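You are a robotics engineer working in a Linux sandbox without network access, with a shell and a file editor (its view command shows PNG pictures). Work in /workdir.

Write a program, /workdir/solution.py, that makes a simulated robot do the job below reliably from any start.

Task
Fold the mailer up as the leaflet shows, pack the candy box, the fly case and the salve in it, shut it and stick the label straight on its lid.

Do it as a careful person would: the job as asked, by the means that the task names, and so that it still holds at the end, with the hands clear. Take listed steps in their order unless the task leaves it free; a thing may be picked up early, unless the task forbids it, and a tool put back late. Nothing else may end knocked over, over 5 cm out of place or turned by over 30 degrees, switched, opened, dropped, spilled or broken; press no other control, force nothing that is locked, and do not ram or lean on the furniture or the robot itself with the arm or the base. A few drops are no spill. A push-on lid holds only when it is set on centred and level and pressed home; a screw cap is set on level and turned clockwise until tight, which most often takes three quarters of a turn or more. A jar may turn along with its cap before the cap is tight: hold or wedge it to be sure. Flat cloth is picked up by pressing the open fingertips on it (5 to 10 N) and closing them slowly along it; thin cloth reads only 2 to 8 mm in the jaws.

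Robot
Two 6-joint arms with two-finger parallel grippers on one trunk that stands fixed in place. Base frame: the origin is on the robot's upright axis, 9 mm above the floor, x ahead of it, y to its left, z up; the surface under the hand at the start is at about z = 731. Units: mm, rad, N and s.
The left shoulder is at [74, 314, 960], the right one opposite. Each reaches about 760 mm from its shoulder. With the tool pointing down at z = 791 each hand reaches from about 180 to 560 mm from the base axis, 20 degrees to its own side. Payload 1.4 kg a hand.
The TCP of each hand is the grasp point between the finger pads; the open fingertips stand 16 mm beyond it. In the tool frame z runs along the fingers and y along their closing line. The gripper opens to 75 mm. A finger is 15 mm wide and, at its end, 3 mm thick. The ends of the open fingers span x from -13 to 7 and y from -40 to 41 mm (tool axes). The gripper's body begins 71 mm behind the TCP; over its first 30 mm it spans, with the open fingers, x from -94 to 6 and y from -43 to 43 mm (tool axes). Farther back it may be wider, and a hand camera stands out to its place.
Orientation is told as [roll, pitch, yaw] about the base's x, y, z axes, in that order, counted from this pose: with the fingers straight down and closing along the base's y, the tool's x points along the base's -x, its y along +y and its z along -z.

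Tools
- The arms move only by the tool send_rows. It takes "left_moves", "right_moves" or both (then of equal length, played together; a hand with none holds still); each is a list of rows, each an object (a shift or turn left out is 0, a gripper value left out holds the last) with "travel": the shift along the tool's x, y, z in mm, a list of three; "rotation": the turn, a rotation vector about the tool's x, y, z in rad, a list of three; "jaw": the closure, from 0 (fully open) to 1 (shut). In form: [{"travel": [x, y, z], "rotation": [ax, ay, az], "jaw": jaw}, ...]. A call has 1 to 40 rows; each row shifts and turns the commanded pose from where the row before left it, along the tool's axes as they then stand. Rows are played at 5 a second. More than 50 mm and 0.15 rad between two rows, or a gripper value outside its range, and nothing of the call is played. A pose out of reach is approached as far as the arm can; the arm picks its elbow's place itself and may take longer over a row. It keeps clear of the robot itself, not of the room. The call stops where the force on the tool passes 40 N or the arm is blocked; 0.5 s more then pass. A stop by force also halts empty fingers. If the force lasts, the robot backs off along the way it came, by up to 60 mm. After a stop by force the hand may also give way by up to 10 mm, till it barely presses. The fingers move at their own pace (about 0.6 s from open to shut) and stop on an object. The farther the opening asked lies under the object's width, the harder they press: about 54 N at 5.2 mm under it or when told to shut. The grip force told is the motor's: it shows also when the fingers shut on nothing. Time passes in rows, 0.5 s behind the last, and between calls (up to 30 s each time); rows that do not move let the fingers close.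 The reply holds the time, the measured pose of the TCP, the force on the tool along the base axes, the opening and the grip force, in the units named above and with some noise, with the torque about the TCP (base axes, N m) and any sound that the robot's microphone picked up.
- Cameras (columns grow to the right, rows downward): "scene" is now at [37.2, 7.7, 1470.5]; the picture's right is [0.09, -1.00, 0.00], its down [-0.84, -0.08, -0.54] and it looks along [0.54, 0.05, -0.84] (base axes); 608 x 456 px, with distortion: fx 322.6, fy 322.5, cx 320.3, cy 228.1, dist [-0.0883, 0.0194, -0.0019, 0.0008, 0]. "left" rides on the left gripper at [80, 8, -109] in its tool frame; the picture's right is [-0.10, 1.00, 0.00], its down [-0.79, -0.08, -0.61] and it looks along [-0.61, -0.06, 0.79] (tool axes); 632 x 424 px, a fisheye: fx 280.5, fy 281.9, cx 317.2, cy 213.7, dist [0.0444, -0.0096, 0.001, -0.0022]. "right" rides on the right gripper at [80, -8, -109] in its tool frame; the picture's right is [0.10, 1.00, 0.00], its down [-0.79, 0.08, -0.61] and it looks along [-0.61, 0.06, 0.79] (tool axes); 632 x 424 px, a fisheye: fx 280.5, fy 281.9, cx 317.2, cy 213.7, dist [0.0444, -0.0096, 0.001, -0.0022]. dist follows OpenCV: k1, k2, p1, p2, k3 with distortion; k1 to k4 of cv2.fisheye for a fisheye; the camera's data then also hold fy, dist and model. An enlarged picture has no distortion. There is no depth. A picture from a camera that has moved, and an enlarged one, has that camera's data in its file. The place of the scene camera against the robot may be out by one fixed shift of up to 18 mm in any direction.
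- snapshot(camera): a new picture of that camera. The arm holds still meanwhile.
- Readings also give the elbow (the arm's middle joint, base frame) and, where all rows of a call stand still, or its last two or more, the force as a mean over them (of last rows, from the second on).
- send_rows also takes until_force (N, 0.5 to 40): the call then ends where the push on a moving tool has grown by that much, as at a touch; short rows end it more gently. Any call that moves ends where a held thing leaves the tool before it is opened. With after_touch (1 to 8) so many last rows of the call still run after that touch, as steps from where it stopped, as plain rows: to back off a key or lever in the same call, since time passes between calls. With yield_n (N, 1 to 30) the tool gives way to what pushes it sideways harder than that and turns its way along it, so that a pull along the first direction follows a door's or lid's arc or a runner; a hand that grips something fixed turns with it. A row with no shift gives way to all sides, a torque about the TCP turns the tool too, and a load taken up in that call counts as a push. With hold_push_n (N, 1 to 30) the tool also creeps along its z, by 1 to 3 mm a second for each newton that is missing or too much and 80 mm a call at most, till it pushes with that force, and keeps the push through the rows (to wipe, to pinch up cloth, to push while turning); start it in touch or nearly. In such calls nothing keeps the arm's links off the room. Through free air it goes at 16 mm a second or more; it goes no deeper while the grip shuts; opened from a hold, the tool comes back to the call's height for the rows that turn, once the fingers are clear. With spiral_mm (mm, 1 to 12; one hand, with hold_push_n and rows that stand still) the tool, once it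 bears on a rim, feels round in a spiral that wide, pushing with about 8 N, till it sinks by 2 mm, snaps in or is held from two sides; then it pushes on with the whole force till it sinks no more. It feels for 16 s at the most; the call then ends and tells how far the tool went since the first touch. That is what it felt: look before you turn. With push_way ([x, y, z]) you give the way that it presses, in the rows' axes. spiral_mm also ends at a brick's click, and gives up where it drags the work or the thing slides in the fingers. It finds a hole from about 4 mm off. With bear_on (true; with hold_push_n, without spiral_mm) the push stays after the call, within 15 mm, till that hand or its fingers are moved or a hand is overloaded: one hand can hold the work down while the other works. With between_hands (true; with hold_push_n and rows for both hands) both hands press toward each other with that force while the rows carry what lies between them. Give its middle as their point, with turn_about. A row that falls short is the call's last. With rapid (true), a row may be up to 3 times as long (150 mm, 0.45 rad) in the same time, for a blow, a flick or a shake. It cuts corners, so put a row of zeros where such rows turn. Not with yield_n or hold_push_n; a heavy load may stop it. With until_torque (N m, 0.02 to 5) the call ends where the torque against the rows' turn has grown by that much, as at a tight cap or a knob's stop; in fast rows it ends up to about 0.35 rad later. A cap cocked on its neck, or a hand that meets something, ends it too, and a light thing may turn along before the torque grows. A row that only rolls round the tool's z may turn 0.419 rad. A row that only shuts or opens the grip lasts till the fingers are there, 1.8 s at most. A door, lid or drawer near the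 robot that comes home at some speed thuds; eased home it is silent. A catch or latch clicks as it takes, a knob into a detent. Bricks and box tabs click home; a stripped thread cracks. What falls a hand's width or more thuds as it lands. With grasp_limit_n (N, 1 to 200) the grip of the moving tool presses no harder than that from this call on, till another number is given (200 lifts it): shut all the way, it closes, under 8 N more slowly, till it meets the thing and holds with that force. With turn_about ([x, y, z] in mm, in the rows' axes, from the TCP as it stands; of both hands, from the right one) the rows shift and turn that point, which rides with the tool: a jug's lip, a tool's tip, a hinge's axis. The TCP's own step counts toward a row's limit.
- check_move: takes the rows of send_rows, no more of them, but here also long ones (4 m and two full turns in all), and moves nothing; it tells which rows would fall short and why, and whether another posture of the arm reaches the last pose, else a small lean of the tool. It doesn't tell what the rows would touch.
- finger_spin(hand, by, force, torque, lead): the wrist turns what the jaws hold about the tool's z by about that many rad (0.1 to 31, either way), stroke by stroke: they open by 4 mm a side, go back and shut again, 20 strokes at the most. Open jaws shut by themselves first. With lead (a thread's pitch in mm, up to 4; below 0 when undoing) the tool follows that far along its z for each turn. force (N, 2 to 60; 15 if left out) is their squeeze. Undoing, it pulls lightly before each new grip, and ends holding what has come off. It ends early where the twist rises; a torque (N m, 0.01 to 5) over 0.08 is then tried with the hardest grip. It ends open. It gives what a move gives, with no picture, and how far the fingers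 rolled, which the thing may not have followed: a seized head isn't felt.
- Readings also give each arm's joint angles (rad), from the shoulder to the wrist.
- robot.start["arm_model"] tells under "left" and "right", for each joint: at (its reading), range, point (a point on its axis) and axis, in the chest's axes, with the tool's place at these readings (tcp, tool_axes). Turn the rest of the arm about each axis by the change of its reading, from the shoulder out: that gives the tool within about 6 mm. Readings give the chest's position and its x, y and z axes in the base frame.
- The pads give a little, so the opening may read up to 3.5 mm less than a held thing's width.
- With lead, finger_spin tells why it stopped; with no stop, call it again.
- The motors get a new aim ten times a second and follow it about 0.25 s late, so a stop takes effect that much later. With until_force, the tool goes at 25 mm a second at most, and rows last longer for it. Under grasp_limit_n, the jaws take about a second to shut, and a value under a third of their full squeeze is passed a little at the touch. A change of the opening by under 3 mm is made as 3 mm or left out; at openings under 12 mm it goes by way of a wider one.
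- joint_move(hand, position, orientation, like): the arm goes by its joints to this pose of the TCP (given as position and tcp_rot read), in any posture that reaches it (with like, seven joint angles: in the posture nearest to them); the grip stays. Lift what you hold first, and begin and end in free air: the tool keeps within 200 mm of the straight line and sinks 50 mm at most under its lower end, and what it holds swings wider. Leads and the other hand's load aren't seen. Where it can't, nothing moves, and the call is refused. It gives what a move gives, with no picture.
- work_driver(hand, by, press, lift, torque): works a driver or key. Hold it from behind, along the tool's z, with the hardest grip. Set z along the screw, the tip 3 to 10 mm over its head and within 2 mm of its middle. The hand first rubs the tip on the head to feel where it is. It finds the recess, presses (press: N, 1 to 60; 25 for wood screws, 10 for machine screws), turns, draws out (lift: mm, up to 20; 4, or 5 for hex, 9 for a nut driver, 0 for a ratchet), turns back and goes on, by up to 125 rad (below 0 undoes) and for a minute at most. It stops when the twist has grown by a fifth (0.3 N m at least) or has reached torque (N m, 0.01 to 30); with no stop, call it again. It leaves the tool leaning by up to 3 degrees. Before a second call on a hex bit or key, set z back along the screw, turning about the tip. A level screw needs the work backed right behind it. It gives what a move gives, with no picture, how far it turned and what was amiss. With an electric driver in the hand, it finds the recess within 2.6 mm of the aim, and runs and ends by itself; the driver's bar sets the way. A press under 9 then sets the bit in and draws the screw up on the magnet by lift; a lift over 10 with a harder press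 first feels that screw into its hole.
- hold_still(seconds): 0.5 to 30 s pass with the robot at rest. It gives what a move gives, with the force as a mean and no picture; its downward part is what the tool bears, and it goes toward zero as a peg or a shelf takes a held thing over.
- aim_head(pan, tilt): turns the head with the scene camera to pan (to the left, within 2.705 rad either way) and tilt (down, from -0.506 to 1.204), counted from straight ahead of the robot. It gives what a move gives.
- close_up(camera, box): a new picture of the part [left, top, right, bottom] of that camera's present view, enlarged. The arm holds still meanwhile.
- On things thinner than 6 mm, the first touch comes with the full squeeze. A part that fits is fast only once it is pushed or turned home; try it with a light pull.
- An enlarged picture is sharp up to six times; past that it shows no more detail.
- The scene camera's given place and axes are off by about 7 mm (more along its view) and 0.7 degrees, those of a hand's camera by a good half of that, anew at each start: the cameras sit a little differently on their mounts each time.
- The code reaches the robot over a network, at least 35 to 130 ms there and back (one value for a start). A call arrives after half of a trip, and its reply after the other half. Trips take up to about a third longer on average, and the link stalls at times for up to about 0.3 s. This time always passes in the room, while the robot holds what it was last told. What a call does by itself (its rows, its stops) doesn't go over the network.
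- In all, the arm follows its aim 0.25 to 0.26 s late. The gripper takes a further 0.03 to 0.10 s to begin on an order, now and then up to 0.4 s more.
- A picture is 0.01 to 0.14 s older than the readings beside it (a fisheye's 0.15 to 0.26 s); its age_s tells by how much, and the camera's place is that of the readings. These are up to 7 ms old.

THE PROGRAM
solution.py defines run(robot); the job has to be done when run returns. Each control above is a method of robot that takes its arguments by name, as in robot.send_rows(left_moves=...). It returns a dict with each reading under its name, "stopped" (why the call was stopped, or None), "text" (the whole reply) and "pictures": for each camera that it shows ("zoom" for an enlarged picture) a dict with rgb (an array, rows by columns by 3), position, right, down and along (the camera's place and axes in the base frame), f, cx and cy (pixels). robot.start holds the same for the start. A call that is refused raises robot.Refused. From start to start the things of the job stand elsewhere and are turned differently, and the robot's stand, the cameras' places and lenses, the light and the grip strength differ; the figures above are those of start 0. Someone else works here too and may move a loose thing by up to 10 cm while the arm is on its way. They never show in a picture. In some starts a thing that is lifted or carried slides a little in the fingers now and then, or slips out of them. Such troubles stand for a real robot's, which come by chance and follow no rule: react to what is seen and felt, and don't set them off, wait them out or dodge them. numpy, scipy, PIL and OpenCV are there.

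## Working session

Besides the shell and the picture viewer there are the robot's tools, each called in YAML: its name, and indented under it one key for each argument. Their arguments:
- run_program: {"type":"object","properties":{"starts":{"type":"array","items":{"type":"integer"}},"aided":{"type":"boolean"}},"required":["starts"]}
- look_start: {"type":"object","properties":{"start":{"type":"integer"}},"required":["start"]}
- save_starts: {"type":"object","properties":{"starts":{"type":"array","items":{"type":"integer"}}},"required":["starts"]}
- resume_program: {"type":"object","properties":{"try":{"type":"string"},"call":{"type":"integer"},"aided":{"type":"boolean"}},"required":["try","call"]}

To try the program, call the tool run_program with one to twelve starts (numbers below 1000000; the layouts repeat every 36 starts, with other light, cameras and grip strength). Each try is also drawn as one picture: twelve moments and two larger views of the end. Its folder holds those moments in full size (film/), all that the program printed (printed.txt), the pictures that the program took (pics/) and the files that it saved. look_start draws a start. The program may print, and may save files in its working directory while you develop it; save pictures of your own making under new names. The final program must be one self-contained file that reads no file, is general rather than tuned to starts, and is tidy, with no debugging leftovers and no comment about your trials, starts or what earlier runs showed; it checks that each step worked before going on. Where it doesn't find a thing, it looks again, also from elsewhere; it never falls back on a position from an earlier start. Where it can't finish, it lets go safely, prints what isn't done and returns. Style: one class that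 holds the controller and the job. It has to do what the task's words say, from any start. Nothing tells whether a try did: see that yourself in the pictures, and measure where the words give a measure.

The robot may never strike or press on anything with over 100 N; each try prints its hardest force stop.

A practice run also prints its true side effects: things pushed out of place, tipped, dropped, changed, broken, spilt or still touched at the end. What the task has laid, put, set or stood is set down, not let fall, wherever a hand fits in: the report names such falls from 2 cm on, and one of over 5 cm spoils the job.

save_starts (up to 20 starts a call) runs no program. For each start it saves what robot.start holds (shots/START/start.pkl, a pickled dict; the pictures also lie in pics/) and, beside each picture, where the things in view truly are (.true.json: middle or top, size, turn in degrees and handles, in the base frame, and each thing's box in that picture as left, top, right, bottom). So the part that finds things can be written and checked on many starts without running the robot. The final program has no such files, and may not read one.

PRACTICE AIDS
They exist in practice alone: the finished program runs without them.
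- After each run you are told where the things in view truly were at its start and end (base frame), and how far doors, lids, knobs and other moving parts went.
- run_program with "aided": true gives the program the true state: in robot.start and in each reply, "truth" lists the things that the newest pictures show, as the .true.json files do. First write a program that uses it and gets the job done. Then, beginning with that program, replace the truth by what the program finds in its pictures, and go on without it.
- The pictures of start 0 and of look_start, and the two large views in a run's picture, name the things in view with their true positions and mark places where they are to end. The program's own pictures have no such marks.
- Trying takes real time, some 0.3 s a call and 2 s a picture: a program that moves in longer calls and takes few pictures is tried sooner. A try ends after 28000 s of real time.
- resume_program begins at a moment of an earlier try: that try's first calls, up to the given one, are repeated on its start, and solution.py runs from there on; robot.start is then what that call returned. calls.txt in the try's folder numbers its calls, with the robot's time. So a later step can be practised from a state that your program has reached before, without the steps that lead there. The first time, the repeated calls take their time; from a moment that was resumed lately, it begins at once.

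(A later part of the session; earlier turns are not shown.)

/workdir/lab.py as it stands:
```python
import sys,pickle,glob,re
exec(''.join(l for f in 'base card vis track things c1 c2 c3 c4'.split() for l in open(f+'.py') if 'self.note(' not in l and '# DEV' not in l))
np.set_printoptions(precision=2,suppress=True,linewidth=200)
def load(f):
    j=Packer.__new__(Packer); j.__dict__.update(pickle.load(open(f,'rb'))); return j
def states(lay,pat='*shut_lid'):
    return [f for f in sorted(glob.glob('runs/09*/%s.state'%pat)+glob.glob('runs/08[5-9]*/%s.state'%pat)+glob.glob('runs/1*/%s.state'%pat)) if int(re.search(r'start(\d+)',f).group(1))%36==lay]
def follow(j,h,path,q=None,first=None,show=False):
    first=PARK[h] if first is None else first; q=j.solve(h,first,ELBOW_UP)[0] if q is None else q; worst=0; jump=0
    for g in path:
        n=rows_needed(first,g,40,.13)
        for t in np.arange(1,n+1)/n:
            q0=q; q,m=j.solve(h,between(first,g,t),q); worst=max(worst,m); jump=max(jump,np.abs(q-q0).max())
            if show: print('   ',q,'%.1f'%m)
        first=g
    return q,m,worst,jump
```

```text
truly, at the start (base frame, mm): mailer middle [503.0, 26.0, 736.0], turned 27.0 degrees; candy box middle [338.0, 345.0, 743.0], turned -98.0 degrees; mailer inside top [501.0, 30.0, 738.0], turned 27.0 degrees; fly case middle [410.0, 492.0, 743.0], turned 44.0 degrees; salve middle [227.0, 289.0, 743.0], turned -144.0 degrees; label middle [399.0, -206.0, 810.0], turned -120.0 degrees; mailer left inner wall middle [337.0, -59.0, 736.0], turned to -0.0 degrees (shut 90.0, open 0.0); mailer left wall top middle [365.0, -44.0, 736.0], turned to -0.0 degrees (shut 90.0, open 0.0); mailer left back ear middle [366.0, 45.0, 736.0], turned to 0.0 degrees (shut 90.0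, open 0.0); mailer left outer wall middle [393.0, -30.0, 736.0], turned to -0.0 degrees (shut 90.0, open 0.0); mailer left lid wing middle [338.0, 122.0, 736.0], turned to 0.0 degrees (shut 90.0, open 0.0); mailer tuck flap middle [396.0, 235.0, 736.0], turned to -0.0 degrees (shut 90.0, open 0.0); mailer left front ear middle [438.0, -95.0, 736.0], turned to -0.0 degrees (shut 90.0, open 0.0); mailer back wall middle [466.0, 98.0, 736.0], turned to -0.0 degrees (shut 90.0, open 0.0); mailer lid middle [430.0, 168.0, 736.0], turned to -0.0 degrees (shut 90.0, open 0.0); label feeder middle [438.0, -229.0, 772.0], turned -120.0 degrees
truly, at the end (base frame, mm): mailer middle [403.0, 76.0, 736.0], turned -94.0 degrees; label middle [402.0, 55.0, 794.0], turned -94.0 degrees; label feeder middle [438.0, -229.0, 772.0], turned -120.0 degrees; mailer left wall top middle [410.0, 166.0, 795.0], turned to 80.7 degrees (shut 90.0, open 0.0); mailer left front ear middle [380.0, 168.0, 764.0], turned to 89.5 degrees (shut 90.0, open 0.0); mailer left outer wall middle [410.0, 169.0, 766.0], turned to 89.6 degrees (shut 90.0, open 0.0); mailer left inner wall middle [409.0, 162.0, 767.0], turned to 98.5 degrees (shut 90.0, open 0.0); mailer left lid wing middle [410.0, 155.0, 771.0], turned to 96.1 degrees (shut 90.0, open 0.0); mailer leaflet middle [593.0, 488.0, 868.0], turned -89.0 degrees; mailer front wall middle [352.0, 79.0, 765.0], turned to 89.3 degrees (shut 90.0, open 0.0); mailer tuck flap middle [355.0, 79.0, 764.0], turned to 88.1 degrees (shut 90.0, open 0.0); mailer lid middle [404.0, 76.0, 792.0], turned to 91.5 degrees (shut 90.0, open 0.0)
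truly, parts that move: mailer left inner wall turns from 90 (shut) to 0 (open) degrees: -0 at the start, -0 to 131.5 on the way, 98.5 at the end; mailer left wall top turns from 90 (shut) to 0 (open) degrees: -0 at the start, -0 to 95.3 on the way, 80.7 at the end; mailer left back ear turns from 90 (shut) to 0 (open) degrees: 0 at the start, -17.3 to 151.6 on the way, 89.5 at the end; mailer left outer wall turns from 90 (shut) to 0 (open) degrees: -0 at the start, -0 to 90.5 on the way, 89.6 at the end; mailer left lid wing turns from 90 (shut) to 0 (open) degrees: 0 at the start, -1.3 to 163.6 on the way, 96.1 at the end; mailer tuck flap turns from 90 (shut) to 0 (open) degrees: -0 at the start, -0 to 117.1 on the way, 88.1 at the end; mailer left front ear turns from 90 (shut) to 0 (open) degrees: -0 at the start, -27.9 to 172 on the way, 89.5 at the end; mailer back wall turns from 90 (shut) to 0 (open) degrees: -0 at the start, -0 to 151.1 on the way, 91.2 at the end
The mailer is folded, packed, shut and labelled.

start 1361: the program ran to its end; ended at 1340 s after 809 calls; force stops 0; side effects: none; picture: runs/118_start1361/film.png
truly, at the start (base frame, mm): mailer middle [408.0, -18.0, 732.0], turned -73.0 degrees; candy box middle [336.0, 391.0, 739.0], turned 1.0 degrees; mailer inside top [412.0, -16.0, 733.0], turned -73.0 degrees; fly case middle [482.0, 298.0, 739.0], turned -116.0 degrees; salve middle [434.0, 437.0, 739.0], turned -89.0 degrees; label middle [574.0, -238.0, 805.0], turned -118.0 degrees; mailer right inner wall middle [462.0, -196.0, 732.0], turned to -0.0 degrees (shut 90.0, open 0.0); label feeder middle [615.0, -260.0, 768.0], turned -118.0 degrees; mailer right wall top middle [453.0, -166.0, 732.0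], turned to -0.0 degrees (shut 90.0, open 0.0); mailer right front ear middle [365.0, -148.0, 732.0], turned to -0.0 degrees (shut 90.0, open 0.0); mailer right outer wall middle [443.0, -135.0, 732.0], turned to -0.0 degrees (shut 90.0, open 0.0); mailer right back ear middle [516.0, -102.0, 732.0], turned to 0.0 degrees (shut 90.0, open 0.0)
truly, at the end (base frame, mm): mailer middle [445.0, 42.0, 732.0], turned -87.0 degrees; label middle [446.0, 23.0, 789.0], turned -87.0 degrees; mailer left wall top middle [440.0, 132.0, 790.0], turned to 84.4 degrees (shut 90.0, open 0.0); mailer left front ear middle [411.0, 131.0, 759.0], turned to 89.4 degrees (shut 90.0, open 0.0); mailer left outer wall middle [440.0, 136.0, 761.0], turned to 89.5 degrees (shut 90.0, open 0.0); mailer left inner wall middle [440.0, 129.0, 762.0], turned to 94.9 degrees (shut 90.0, open 0.0); mailer left lid wing middle [442.0, 122.0, 766.0], turned to 96.4 degrees (shut 90.0, open 0.0); mailer leaflet middle [648.0, 451.0, 863.0], turned -84.0 degrees
truly, parts that move: mailer right inner wall turns from 90 (shut) to 0 (open) degrees: -0 at the start, -2.7 to 122.7 on the way, 91.1 at the end; mailer right wall top turns from 90 (shut) to 0 (open) degrees: -0 at the start, -0 to 93.3 on the way, 88.1 at the end; mailer right front ear turns from 90 (shut) to 0 (open) degrees: -0 at the start, -27.9 to 163.7 on the way, 89.4 at the end; mailer right outer wall turns from 90 (shut) to 0 (open) degrees: -0 at the start, -0 to 90.5 on the way, 89.5 at the end; mailer right back ear turns from 90 (shut) to 0 (open) degrees: 0 at the start, -37 to 158.8 on the way, 89.5 at the end; mailer left inner wall turns from 90 (shut) to 0 (open) degrees: -0 at the start, -0 to 130.3 on the way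, 94.9 at the end; mailer left wall top turns from 90 (shut) to 0 (open) degrees: -0 at the start, -0 to 94.1 on the way, 84.4 at the end; mailer left outer wall turns from 90 (shut) to 0 (open) degrees: -0 at the start, -0 to 90.5 on the way, 89.5 at the end
The mailer is folded, packed, shut and labelled.

start 1362: the program ran to its end; ended at 1466 s after 875 calls; force stops 0; side effects: none; picture: runs/118_start1362/film.png
truly, at the start (base frame, mm): mailer middle [360.0, -78.0, 736.0], turned -84.0 degrees; candy box middle [474.0, 203.0, 743.0], turned 11.0 degrees; mailer inside top [364.0, -77.0, 737.0], turned -84.0 degrees; fly case middle [490.0, 342.0, 743.0], turned -38.0 degrees; salve middle [271.0, 348.0, 743.0], turned 93.0 degrees; label middle [524.0, -293.0, 809.0], turned -61.0 degrees; mailer front wall middle [280.0, -86.0, 736.0], turned to 0.0 degrees (shut 90.0, open 0.0); mailer back wall middle [440.0, -69.0, 736.0], turned to -0.0 degrees (shut 90.0, open 0.0); mailer right front ear middle [293.0, -198.0, 736.0], turned to -0.0 degrees (shut 90.0, open 0.0); mailer right outer wall middle [373.0, -200.0, 736.0], turned to -0.0 degrees (shut 90.0, open 0.0); mailer left front ear middle [269.0, 26.0, 736.0], turned to -0.0 degrees (shut 90.0, open 0.0); mailer left outer wall middle [347.0, 44.0, 736.0], turned to -0.0 degrees (shut 90.0, open 0.0); mailer right back ear middle [450.0, -181.0, 736.0], turned to 0.0 degrees (shut 90.0, open 0.0); mailer right wall top middle [376.0, -232.0, 736.0], turned to -0.0 degrees (shut 90.0, open 0.0); mailer left back ear middle [427.0, 42.0, 736.0], turned to 0.0 degrees (shut 90.0, open 0.0); mailer left wall top middle [344.0, 76.0, 736.0], turned to -0.0 degrees (shut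 90.0, open 0.0)
truly, at the end (base frame, mm): mailer middle [454.0, 62.0, 736.0], turned -92.0 degrees; label middle [456.0, 40.0, 793.0], turned -92.0 degrees; mailer left wall top middle [457.0, 152.0, 794.0], turned to 84.8 degrees (shut 90.0, open 0.0); mailer left front ear middle [428.0, 153.0, 764.0], turned to 89.4 degrees (shut 90.0, open 0.0); mailer left outer wall middle [457.0, 155.0, 765.0], turned to 89.5 degrees (shut 90.0, open 0.0); mailer left inner wall middle [457.0, 148.0, 766.0], turned to 94.5 degrees (shut 90.0, open 0.0); label feeder middle [564.0, -272.0, 772.0], turned -61.0 degrees; mailer left lid wing middle [458.0, 142.0, 770.0], turned to 94.2 degrees (shut 90.0, open 0.0); mailer front wall middle [402.0, 64.0, 764.0], turned to 89.3 degrees (shut 90.0, open 0.0); mailer tuck flap middle [405.0, 64.0, 764.0], turned to 88.1 degrees (shut 90.0, open 0.0); mailer leaflet middle [662.0, 317.0, 867.0], turned -90.0 degrees
truly, parts that move: mailer front wall turns from 90 (shut) to 0 (open) degrees: 0 at the start, 0 to 148.2 on the way, 89.3 at the end; mailer back wall turns from 90 (shut) to 0 (open) degrees: -0 at the start, -0.1 to 150.4 on the way, 91.2 at the end; mailer right front ear turns from 90 (shut) to 0 (open) degrees: -0 at the start, -32.9 to 160.9 on the way, 89.4 at the end; mailer right outer wall turns from 90 (shut) to 0 (open) degrees: -0 at the start, -0 to 90.5 on the way, 89.5 at the end; mailer left front ear turns from 90 (shut) to 0 (open) degrees: -0 at the start, -32.9 to 153.6 on the way, 89.4 at the end; mailer left outer wall turns from 90 (shut) to 0 (open) degrees: -0 at the start, -0 to 90.5 on the way, 89.5 at the end; mailer right back ear turns from 90 (shut) to 0 (open) degrees: 0 at the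 start, -36.6 to 157.6 on the way, 89.5 at the end; mailer right wall top turns from 90 (shut) to 0 (open) degrees: -0 at the start, -1 to 94.8 on the way, 89.5 at the end
The mailer is folded, packed, shut and labelled.

start 1363: the program ran to its end; ended at 1494 s after 894 calls; force stops 0; side effects: none; picture: runs/118_start1363/film.png
truly, at the start (base frame, mm): mailer middle [351.0, -152.0, 734.0], turned -100.0 degrees; candy box middle [496.0, 157.0, 741.0], turned -129.0 degrees; mailer inside top [355.0, -153.0, 736.0], turned -100.0 degrees; fly case middle [498.0, 289.0, 741.0], turned 130.0 degrees; salve middle [376.0, 140.0, 741.0], turned -51.0 degrees; label middle [405.0, -332.0, 808.0], turned -127.0 degrees; mailer right outer wall middle [329.0, -273.0, 734.0], turned to -0.0 degrees (shut 90.0, open 0.0); mailer right front ear middle [253.0, -248.0, 734.0], turned to -0.0 degrees (shut 90.0, open 0.0); mailer front wall middle [272.0, -138.0, 734.0], turned to 0.0 degrees (shut 90.0, open 0.0); mailer right wall top middle [323.0, -305.0, 734.0], turned to -0.0 degrees (shut 90.0, open 0.0); mailer right back ear middle [408.0, -277.0, 734.0], turned to 0.0 degrees (shut 90.0, open 0.0); mailer back wall middle [430.0, -167.0, 734.0], turned to -0.0 degrees (shut 90.0, open 0.0); mailer right inner wall middle [317.0, -336.0, 734.0], turned to -0.0 degrees (shut 90.0, open 0.0); label feeder middle [441.0, -360.0, 770.0], turned -127.0 degrees; mailer right lid wing middle [489.0, -283.0, 734.0], turned to 0.0 degrees (shut 90.0, open 0.0); mailer lid middle [508.0, -181.0, 734.0], turned to -0.0 degrees (shut 90.0, open 0.0)
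truly, at the end (base frame, mm): mailer middle [434.0, 45.0, 734.0], turned -87.0 degrees; label middle [437.0, 24.0, 792.0], turned -88.0 degrees; label feeder middle [441.0, -360.0, 770.0], turned -127.0 degrees; mailer left wall top middle [430.0, 135.0, 793.0], turned to 84.5 degrees (shut 90.0, open 0.0); mailer left front ear middle [401.0, 134.0, 762.0], turned to 89.4 degrees (shut 90.0, open 0.0); mailer left outer wall middle [430.0, 139.0, 764.0], turned to 89.5 degrees (shut 90.0, open 0.0); mailer left inner wall middle [431.0, 132.0, 765.0], turned to 94.7 degrees (shut 90.0, open 0.0); mailer left lid wing middle [432.0, 125.0, 769.0], turned to 95.2 degrees (shut 90.0, open 0.0)
truly, parts that move: mailer right outer wall turns from 90 (shut) to 0 (open) degrees: -0 at the start, -0 to 90.5 on the way, 89.5 at the end; mailer right front ear turns from 90 (shut) to 0 (open) degrees: -0 at the start, -27.9 to 162.1 on the way, 89.4 at the end; mailer front wall turns from 90 (shut) to 0 (open) degrees: 0 at the start, 0 to 147 on the way, 89.3 at the end; mailer right wall top turns from 90 (shut) to 0 (open) degrees: -0 at the start, -0 to 93.5 on the way, 87.3 at the end; mailer right back ear turns from 90 (shut) to 0 (open) degrees: 0 at the start, -60.9 to 172 on the way, 89.5 at the end; mailer back wall turns from 90 (shut) to 0 (open) degrees: -0 at the start, -0.3 to 157.2 on the way, 91.2 at the end; mailer right inner wall turns from 90 (shut) to 0 (open) degrees: -0 at the start, -0.1 to 131.8 on the way, 92 at the end; mailer right lid wing turns from 90 (shut) to 0 (open) degrees: 0 at the start, -46 to 162.4 on the way, 95.5 at the end
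The mailer is folded, packed, shut and labelled.

start 1364: the program ran to its end; ended at 1373 s after 813 calls; force stops 1, the hardest at 40 N; side effects: none; picture: runs/118_start1364/film.png
truly, at the start (base frame, mm): mailer middle [426.0, 133.0, 745.0], turned -141.0 degrees; candy box middle [563.0, 441.0, 752.0], turned -130.0 degrees; mailer inside top [428.0, 130.0, 747.0], turned -141.0 degrees; fly case middle [404.0, 411.0, 752.0], turned 117.0 degrees; salve middle [510.0, 342.0, 752.0], turned -152.0 degrees; label middle [483.0, -214.0, 819.0], turned -112.0 degrees; mailer right inner wall middle [280.0, 17.0, 745.0], turned to 0.0 degrees (shut 90.0, open 0.0); mailer right wall top middle [305.0, 36.0, 745.0], turned to -0.0 degrees (shut 90.0, open 0.0); mailer right outer wall middle [330.0, 57.0, 745.0], turned to -0.0 degrees (shut 90.0, open 0.0); mailer right front ear middle [288.0, 125.0, 745.0], turned to -0.0 degrees (shut 90.0, open 0.0); mailer right back ear middle [387.0, 1.0, 745.0], turned to 0.0 degrees (shut 90.0, open 0.0); mailer right lid wing middle [445.0, -56.0, 745.0], turned to 0.0 degrees (shut 90.0, open 0.0); mailer front wall middle [375.0, 196.0, 745.0], turned to 0.0 degrees (shut 90.0, open 0.0); mailer back wall middle [476.0, 70.0, 745.0], turned to -0.0 degrees (shut 90.0, open 0.0); mailer lid middle [525.0, 9.0, 745.0], turned to -0.0 degrees (shut 90.0, open 0.0); mailer tuck flap middle [572.0, -50.0, 745.0], turned to -0.0 degrees (shut 90.0, open 0.0)
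truly, at the end (base frame, mm): mailer middle [428.0, 75.0, 745.0], turned -91.0 degrees; label middle [429.0, 54.0, 803.0], turned -91.0 degrees; mailer left wall top middle [429.0, 166.0, 804.0], turned to 83.2 degrees (shut 90.0, open 0.0); mailer left front ear middle [400.0, 166.0, 773.0], turned to 89.4 degrees (shut 90.0, open 0.0); mailer left outer wall middle [429.0, 169.0, 775.0], turned to 89.6 degrees (shut 90.0, open 0.0); mailer left inner wall middle [429.0, 162.0, 776.0], turned to 96.0 degrees (shut 90.0, open 0.0); mailer left lid wing middle [430.0, 156.0, 780.0], turned to 95.2 degrees (shut 90.0, open 0.0); label feeder middle [525.0, -230.0, 781.0], turned -112.0 degrees; mailer front wall middle [376.0, 76.0, 774.0], turned to 89.3 degrees (shut 90.0, open 0.0); mailer tuck flap middle [379.0, 76.0, 773.0], turned to 88.1 degrees (shut 90.0, open 0.0); mailer lid middle [428.0, 75.0, 801.0], turned to 91.5 degrees (shut 90.0, open 0.0)
truly, parts that move: mailer right inner wall turns from 90 (shut) to 0 (open) degrees: 0 at the start, -0.4 to 125.8 on the way, 91.5 at the end; mailer right wall top turns from 90 (shut) to 0 (open) degrees: -0 at the start, -0 to 93.9 on the way, 87.8 at the end; mailer right outer wall turns from 90 (shut) to 0 (open) degrees: -0 at the start, -0 to 90.5 on the way, 89.5 at the end; mailer right front ear turns from 90 (shut) to 0 (open) degrees: -0 at the start, -29.5 to 162.2 on the way, 89.4 at the end; mailer right back ear turns from 90 (shut) to 0 (open) degrees: 0 at the start, -41.9 to 149.1 on the way, 89.5 at the end; mailer right lid wing turns from 90 (shut) to 0 (open) degrees: 0 at the start, -13.3 to 162.2 on the way, 95.6 at the end; mailer front wall turns from 90 (shut) to 0 (open) degrees: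 0 at the start, 0 to 147.3 on the way, 89.3 at the end; mailer back wall turns from 90 (shut) to 0 (open) degrees: -0 at the start, -0.1 to 151.8 on the way, 91.2 at the end
The mailer is folded, packed, shut and labelled.

start 1366: the program ran to its end; ended at 1289 s after 800 calls; force stops 0; side effects: none; picture: runs/118_start1366/film.png
truly, at the start (base frame, mm): mailer middle [419.0, 33.0, 732.0], turned -67.0 degrees; candy box middle [538.0, 513.0, 739.0], turned -11.0 degrees; mailer inside top [423.0, 35.0, 734.0], turned -67.0 degrees; fly case middle [507.0, 399.0, 739.0], turned -168.0 degrees; salve middle [486.0, 297.0, 739.0], turned 29.0 degrees; label middle [593.0, -174.0, 806.0], turned -76.0 degrees; mailer right inner wall middle [490.0, -139.0, 732.0], turned to -0.0 degrees (shut 90.0, open 0.0); mailer right front ear middle [389.0, -101.0, 732.0], turned to -0.0 degrees (shut 90.0, open 0.0); mailer right wall top middle [478.0, -110.0, 732.0], turned to -0.0 degrees (shut 90.0, open 0.0); label feeder middle [637.0, -163.0, 768.0], turned -76.0 degrees; mailer right outer wall middle [466.0, -80.0, 732.0], turned to -0.0 degrees (shut 90.0, open 0.0)
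truly, at the end (base frame, mm): mailer middle [422.0, 30.0, 732.0], turned -94.0 degrees; label middle [424.0, 9.0, 790.0], turned -94.0 degrees; mailer left wall top middle [427.0, 120.0, 791.0], turned to 83.9 degrees (shut 90.0, open 0.0); mailer left front ear middle [398.0, 122.0, 760.0], turned to 89.4 degrees (shut 90.0, open 0.0); mailer left outer wall middle [428.0, 123.0, 762.0], turned to 89.5 degrees (shut 90.0, open 0.0); mailer left inner wall middle [427.0, 116.0, 763.0], turned to 95.4 degrees (shut 90.0, open 0.0); mailer left lid wing middle [428.0, 109.0, 767.0], turned to 95.6 degrees (shut 90.0, open 0.0); mailer right wall top middle [416.0, -60.0, 790.0], turned to 88.8 degrees (shut 90.0, open 0.0); mailer right front ear middle [386.0, -58.0, 760.0], turned to 89.4 degrees (shut 90.0, open 0.0); mailer right outer wall middle [416.0, -64.0, 762.0], turned to 89.5 degrees (shut 90.0, open 0.0)
truly, parts that move: mailer right inner wall turns from 90 (shut) to 0 (open) degrees: -0 at the start, -5.3 to 111.1 on the way, 90.4 at the end; mailer right front ear turns from 90 (shut) to 0 (open) degrees: -0 at the start, -28 to 160.5 on the way, 89.4 at the end; mailer right wall top turns from 90 (shut) to 0 (open) degrees: -0 at the start, -0 to 101.9 on the way, 88.8 at the end; mailer right outer wall turns from 90 (shut) to 0 (open) degrees: -0 at the start, -0 to 90.5 on the way, 89.5 at the end; mailer left inner wall turns from 90 (shut) to 0 (open) degrees: -0 at the start, -6.7 to 130.4 on the way, 95.4 at the end; mailer left wall top turns from 90 (shut) to 0 (open) degrees: -0 at the start, -0 to 93.9 on the way, 83.9 at the end; mailer left outer wall turns from 90 (shut) to 0 (open) degrees: -0 at the start, -0 to 90.5 on the way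, 89.5 at the end; mailer left front ear turns from 90 (shut) to 0 (open) degrees: -0 at the start, -28 to 153.6 on the way, 89.4 at the end
The mailer is folded, packed, shut and labelled.
```

```bash
cd /workdir && md5sum solution.py && ls && ls runs/118_start1355 && cat runs/118_start1355/printed.txt && ls runs/118_start1355/pics | tail -30 && tail -70 runs/118_start1355/calls.txt | cut -c1-220
```

```text
77d64d00cb3d9b9a1a2b278b05748d09  solution.py
a.png
all.py
an1.py
an2.py
an3.py
an4.py
an5.py
b.png
base.py
c1.py
c2.py
c3.py
c4.py
cal_all.pkl
card.py
ctl.py
data29.pkl
dev.py
dry.py
e.py
e1.py
ends.py
ev.py
geo.py
hc.py
job.py
lab.py
last.sh
lay.pkl
lg.sh
lint.py
m0.png
m1.png
m2.png
mk.py
mkdata.py
mont.py
o1.txt
o2.txt
off.py
old
oor.py
pics
rect.py
runs
sh.py
shots
solution.py
start0
steps.sh
sub.py
summ.py
t.py
t2.py
things.py
top.py
tr.py
track.py
tt.py
vis.py
calls.txt
film
film.png
pics
printed.txt
solution.py
Stopped, as the mailer's right inner stays at -1 degrees. Not done: folding it up, packing, shutting the lid, sticking the label on.
260_zoom.json
260_zoom.png
281_zoom.json
281_zoom.png
301_zoom.json
301_zoom.png
317_zoom.json
317_zoom.png
338_zoom.json
338_zoom.png
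357_zoom.json
357_zoom.png
372_zoom.json
372_zoom.png
389_zoom.json
389_zoom.png
426_zoom.json
426_zoom.png
440_zoom.json
440_zoom.png
454_zoom.json
454_zoom.png
467_zoom.json
467_zoom.png
481_zoom.json
481_zoom.png
495_zoom.json
495_zoom.png
509_zoom.json
509_zoom.png
393 676.0 s send_rows
394 676.1 s close_up
395 679.9 s send_rows
396 681.5 s send_rows
397 683.8 s send_rows
398 685.8 s send_rows
399 688.0 s send_rows
400 689.0 s send_rows
401 690.5 s send_rows
402 694.3 s send_rows
403 695.5 s send_rows
404 703.4 s send_rows
405 704.8 s send_rows
406 708.7 s send_rows
407 708.8 s close_up
408 712.3 s send_rows
409 714.0 s send_rows
410 716.0 s send_rows
411 718.2 s send_rows
412 720.4 s send_rows
413 721.4 s send_rows
414 722.6 s send_rows
415 726.5 s send_rows
416 727.7 s send_rows
417 735.5 s send_rows
418 736.9 s send_rows
419 740.8 s send_rows
420 740.9 s close_up
421 744.5 s send_rows
422 746.1 s send_rows
423 748.0 s send_rows
424 750.2 s send_rows
425 752.4 s send_rows
426 753.4 s send_rows
427 754.6 s send_rows
428 758.5 s send_rows
429 759.8 s send_rows
430 767.6 s send_rows
431 769.0 s send_rows
432 772.9 s send_rows
433 773.0 s close_up
434 776.6 s send_rows
435 778.3 s send_rows
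436 780.1 s send_rows
437 782.3 s send_rows
438 784.5 s send_rows
439 785.5 s send_rows
440 786.8 s send_rows
441 790.6 s send_rows
442 791.9 s send_rows
443 799.7 s send_rows
444 801.1 s send_rows
445 805.0 s send_rows
446 805.1 s close_up
447 808.8 s send_rows
448 810.4 s send_rows
449 812.3 s send_rows
450 814.5 s send_rows
451 816.7 s send_rows
452 817.7 s send_rows
453 818.9 s send_rows
454 822.8 s send_rows
455 824.0 s send_rows
456 831.8 s send_rows
457 833.2 s send_rows
458 837.2 s send_rows
459 837.3 s close_up
460 839.6 s send_rows
461 841.6 s send_rows
462 844.6 s send_rows
```

View /workdir/runs/118_start1355/film.png

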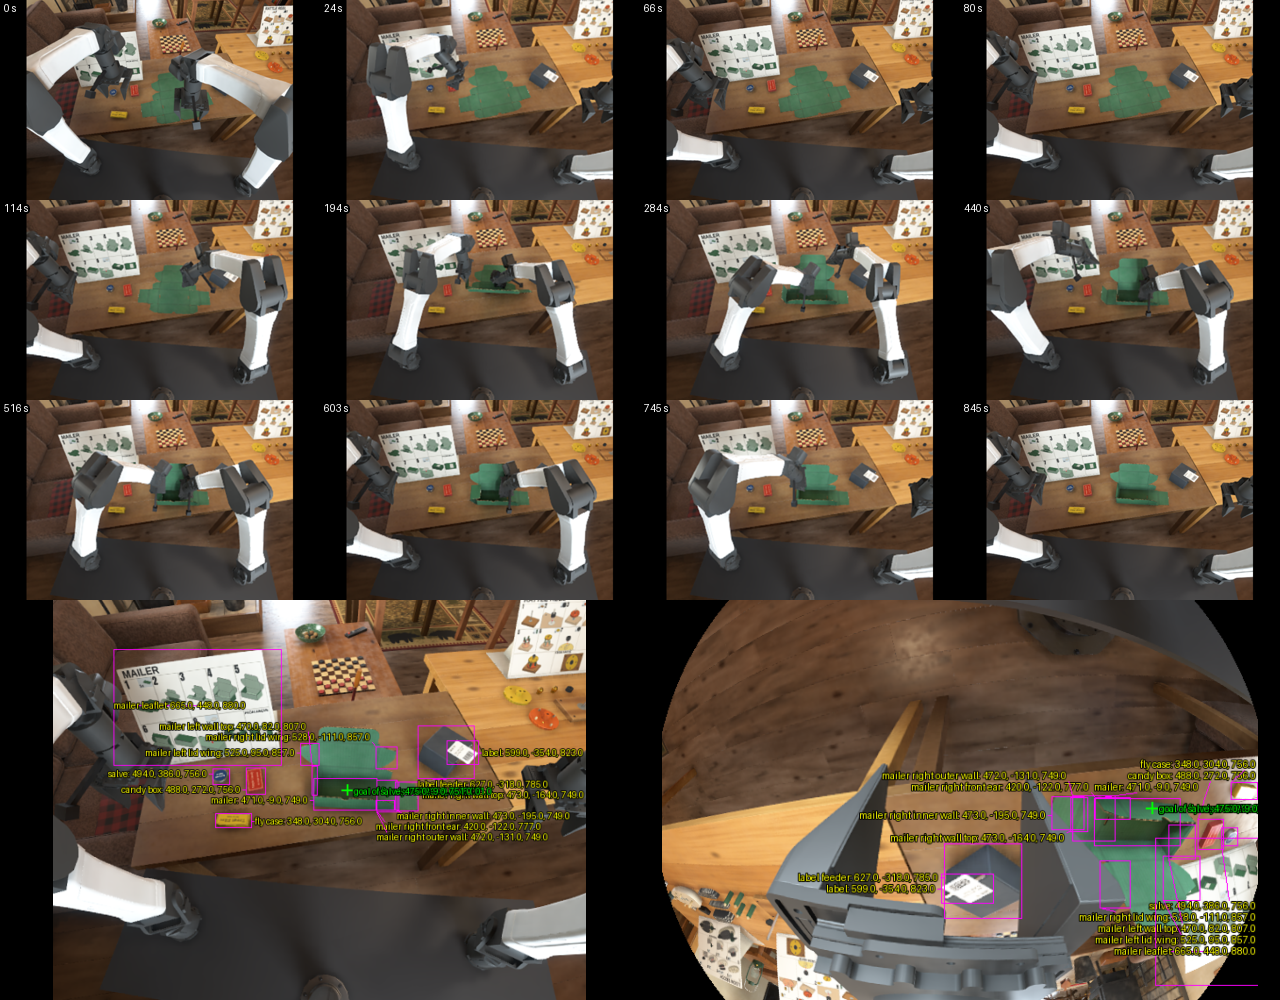

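```bash
cd /workdir; cat mk.py; wc -l base.py geo.py vis.py card.py ctl.py things.py job.py dev.py lab.py; grep -n "    def " solution.py
```

```text
import sys,base64,glob,pickle,os,zlib
# mk.py [exp.py] [run call] | mk.py final
FILES='base card vis track things c1 c2 c3 c4'.split()
src=''.join(open(f+'.py').read()+('' if f[0]=='c' and f!='card' else '\n\n') for f in FILES)
st=[]
if sys.argv[1:]==['final']: open('solution.py','w').write(''.join(l for l in src.splitlines(True) if 'self.note(' not in l and '# DEV' not in l)); sys.exit()
for r,c in zip(sys.argv[2::2],sys.argv[3::2]):
    f=glob.glob('runs/%s/%03d_*.state'%(r,int(c)))[0]
    st+=[base64.b64encode(zlib.compress(open(f,'rb').read())).decode()]; print('resume',f)
open('solution.py','w').write(src+open('dev.py').read()+(open(sys.argv[1]).read() if len(sys.argv)>1 else '')+f'\nSTATE={st!r}\n')
compile(open('solution.py').read(),'s','exec')
  195 base.py
   13 geo.py
   90 vis.py
   43 card.py
  258 ctl.py
   84 things.py
  265 job.py
   82 dev.py
   16 lab.py
 1046 total
291:        def miss(x):
411:    def slopes(image):
444:    def place(which, shift, swing):
460:    def scores(shapes, which):
464:    def swivel(k, which):
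471:    def refine(reach):
713:    def __init__(self, robot):
730:    def reading(self, hand):
734:    def motors(self, hand):
737:    def tool(self, hand):
741:    def opening(self, hand):
744:    def solve(self, hand, goal, q, push=None):
754:    def reaches(self, hand, path, pushes=(0, 0, 0)):
763:    def move(self, paths, speed=150, jaw=None, push=None, rest=0, **options):
786:    def aim(self, hand):
791:    def play(self, plan, jaw, rest=0, **options):
831:    def stay(self):
837:    def settle(self, hand):
848:    def by_joints(self, hand, pose, q):
855:    def anchor(self):
861:    def wait(self, seconds):
865:    def let_go(self):
877:    def way_home(self, hand):
890:    def withdraw(self, *hands):
896:    def pose(self, hand, point, tilt=(0, 0, 0), tip=END):
904:    def tip(self, hand, tip=END):
909:    def go(self, hand, points, tilt=(0, 0, 0), tip=END, speed=120, push=(0, 0, 0), jaw=None, rest=0, **options):
916:    def come(self, hand, points, tilt=(0, 0, 0), tip=END, jaw=0):
922:    def press(self, hand, x, y, tilt, force=20):
928:    def pin(self, hand, x, y, tilt, force=20):
932:    def hold(self, hand, force=17):
935:    def sweep(self, hand, place, angles, tilt, force=0.0, speed=70, rest=0):
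941:    def give(self, hand, way):
947:    def rub(self, tracks, tilts):
949:        def poses(k, *heights):
961:    def bend(self, hand, place, angles, tilt, force=3.0, most=9.0, way=None):
975:    def look(self, point, radius):
986:    def overview(self):
991:    def find_blank(self):
1009:    def find_room(self):
1013:    def survey(self, expected):
1037:    def calibrate(self, hand):
1069:        def miss(x):
1085:    def recentre(self):
1094:    def hand_view(self, hand):
1099:    def patch_near(self, pic, name, point, half, lift=0.0, slack=14):
1103:    def find(self, name):
1119:    def inset(self, points):
1124:    def obstacles(self, robot=True, mailer=True):
1139:    def clearance(self, balls, **which):
1148:    def room(self, hand, pose):
1157:    def achieve(self, panel, least, expected, step, *arguments, tries=5):
1165:    def attempt(self, expected, step, *arguments):
1176:    def angle(self, panel):
1180:    def on_inner(self, hand, r, off=0.0):
1184:    def raise_inner(self, hand):
1209:    def crease_wall(self, end):
1214:        def place(a):
1217:        def tilt(a):
1220:        def ease(ahead):
1233:    def bend_front(self):
1235:        def wall(a):
1239:        def way(a):
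1250:    def behind_lid(a, x=228, y=55):
1254:    def lid_tilt(a):
1257:    def reach_behind_lid(self, hand):
1265:    def leave_lid(self, hand, a, down_to):
1269:    def lift_back(self):
1277:    def bend_back(self):
1291:    def fold_ear(self, hand, end):
1293:        def arc(e):
1297:        def tilt(e):
1325:    def nudge_walls(self, hand):
1337:    def pull_side(self, hand):
1350:    def roll_side(self, hand):
1360:    def crease_top(self, hand):
1362:        def ridge(outer, r=63):
1376:    def seat_tab(self, hand):
1404:    def press_top(self, hand, most):
1412:    def fold_side(self, hand):
1441:    def fold_walls(self):
1453:    def drawbacks(self, places, needs):
1463:    def best_place(self, needs):
1468:    def slide(self, goal):
1470:        def merit(hand, track, tilt):
1475:        def feasible(hand, track, tilt):
1493:    def slide_to(self, goal, slack):
1503:    def turning_spot(self):
1512:    def place_blank(self):
1533:    def shift(self, goal):
1542:    def place_box(self, needs):
1548:    def drag(self, name, thing, taken):
1571:    def grip_on(self, name, thing, margin):
1583:    def take(self, name, thing, grip):
1602:    def pack(self, name, thing, grip):
1604:        def over(x, y, z):
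1607:        def ease(stop):
1610:        def carry(*path):
1633:    def pack_all(self):
1654:    def clamp(self, hand):
1660:    def unclamp(self, hand):
1665:    def fold_wing(self, hand):
1666:        def arc(e):
1670:        def tilt(e):
1680:    def on_tuck(self, lid, tuck, out=0.0):
1686:    def raise_lid(self, lid, tuck):
1694:    def fold_tuck(self):
1715:    def steer_tuck(self):
1719:        def fork(a, t, push, backing=0.0, up=0.0, speed=70):
1747:    def shut_lid(self):
1757:    def check_lid(self):
1766:    def shut(self):
1787:    def label_grip(side, swing, label, forth=0.0, up=0.0, ahead=55):
1792:    def plan_label(self):
1794:        def ease(side, swing, angle):
1804:    def turn_box(self, angle):
1811:    def stick_label(self, side, swing):
1830:    def lay_label(self, side, swing):
1832:        def sloping(slope, ahead, more=0.0):
1857:    def dab(self, x, y):
1861:    def smooth_label(self, label):
1868:    def label_on_lid(self):
1872:    def label(self):
1897:    def prepare(self):
1908:    def fold_up(self):
1914:    def do_job(self):
```

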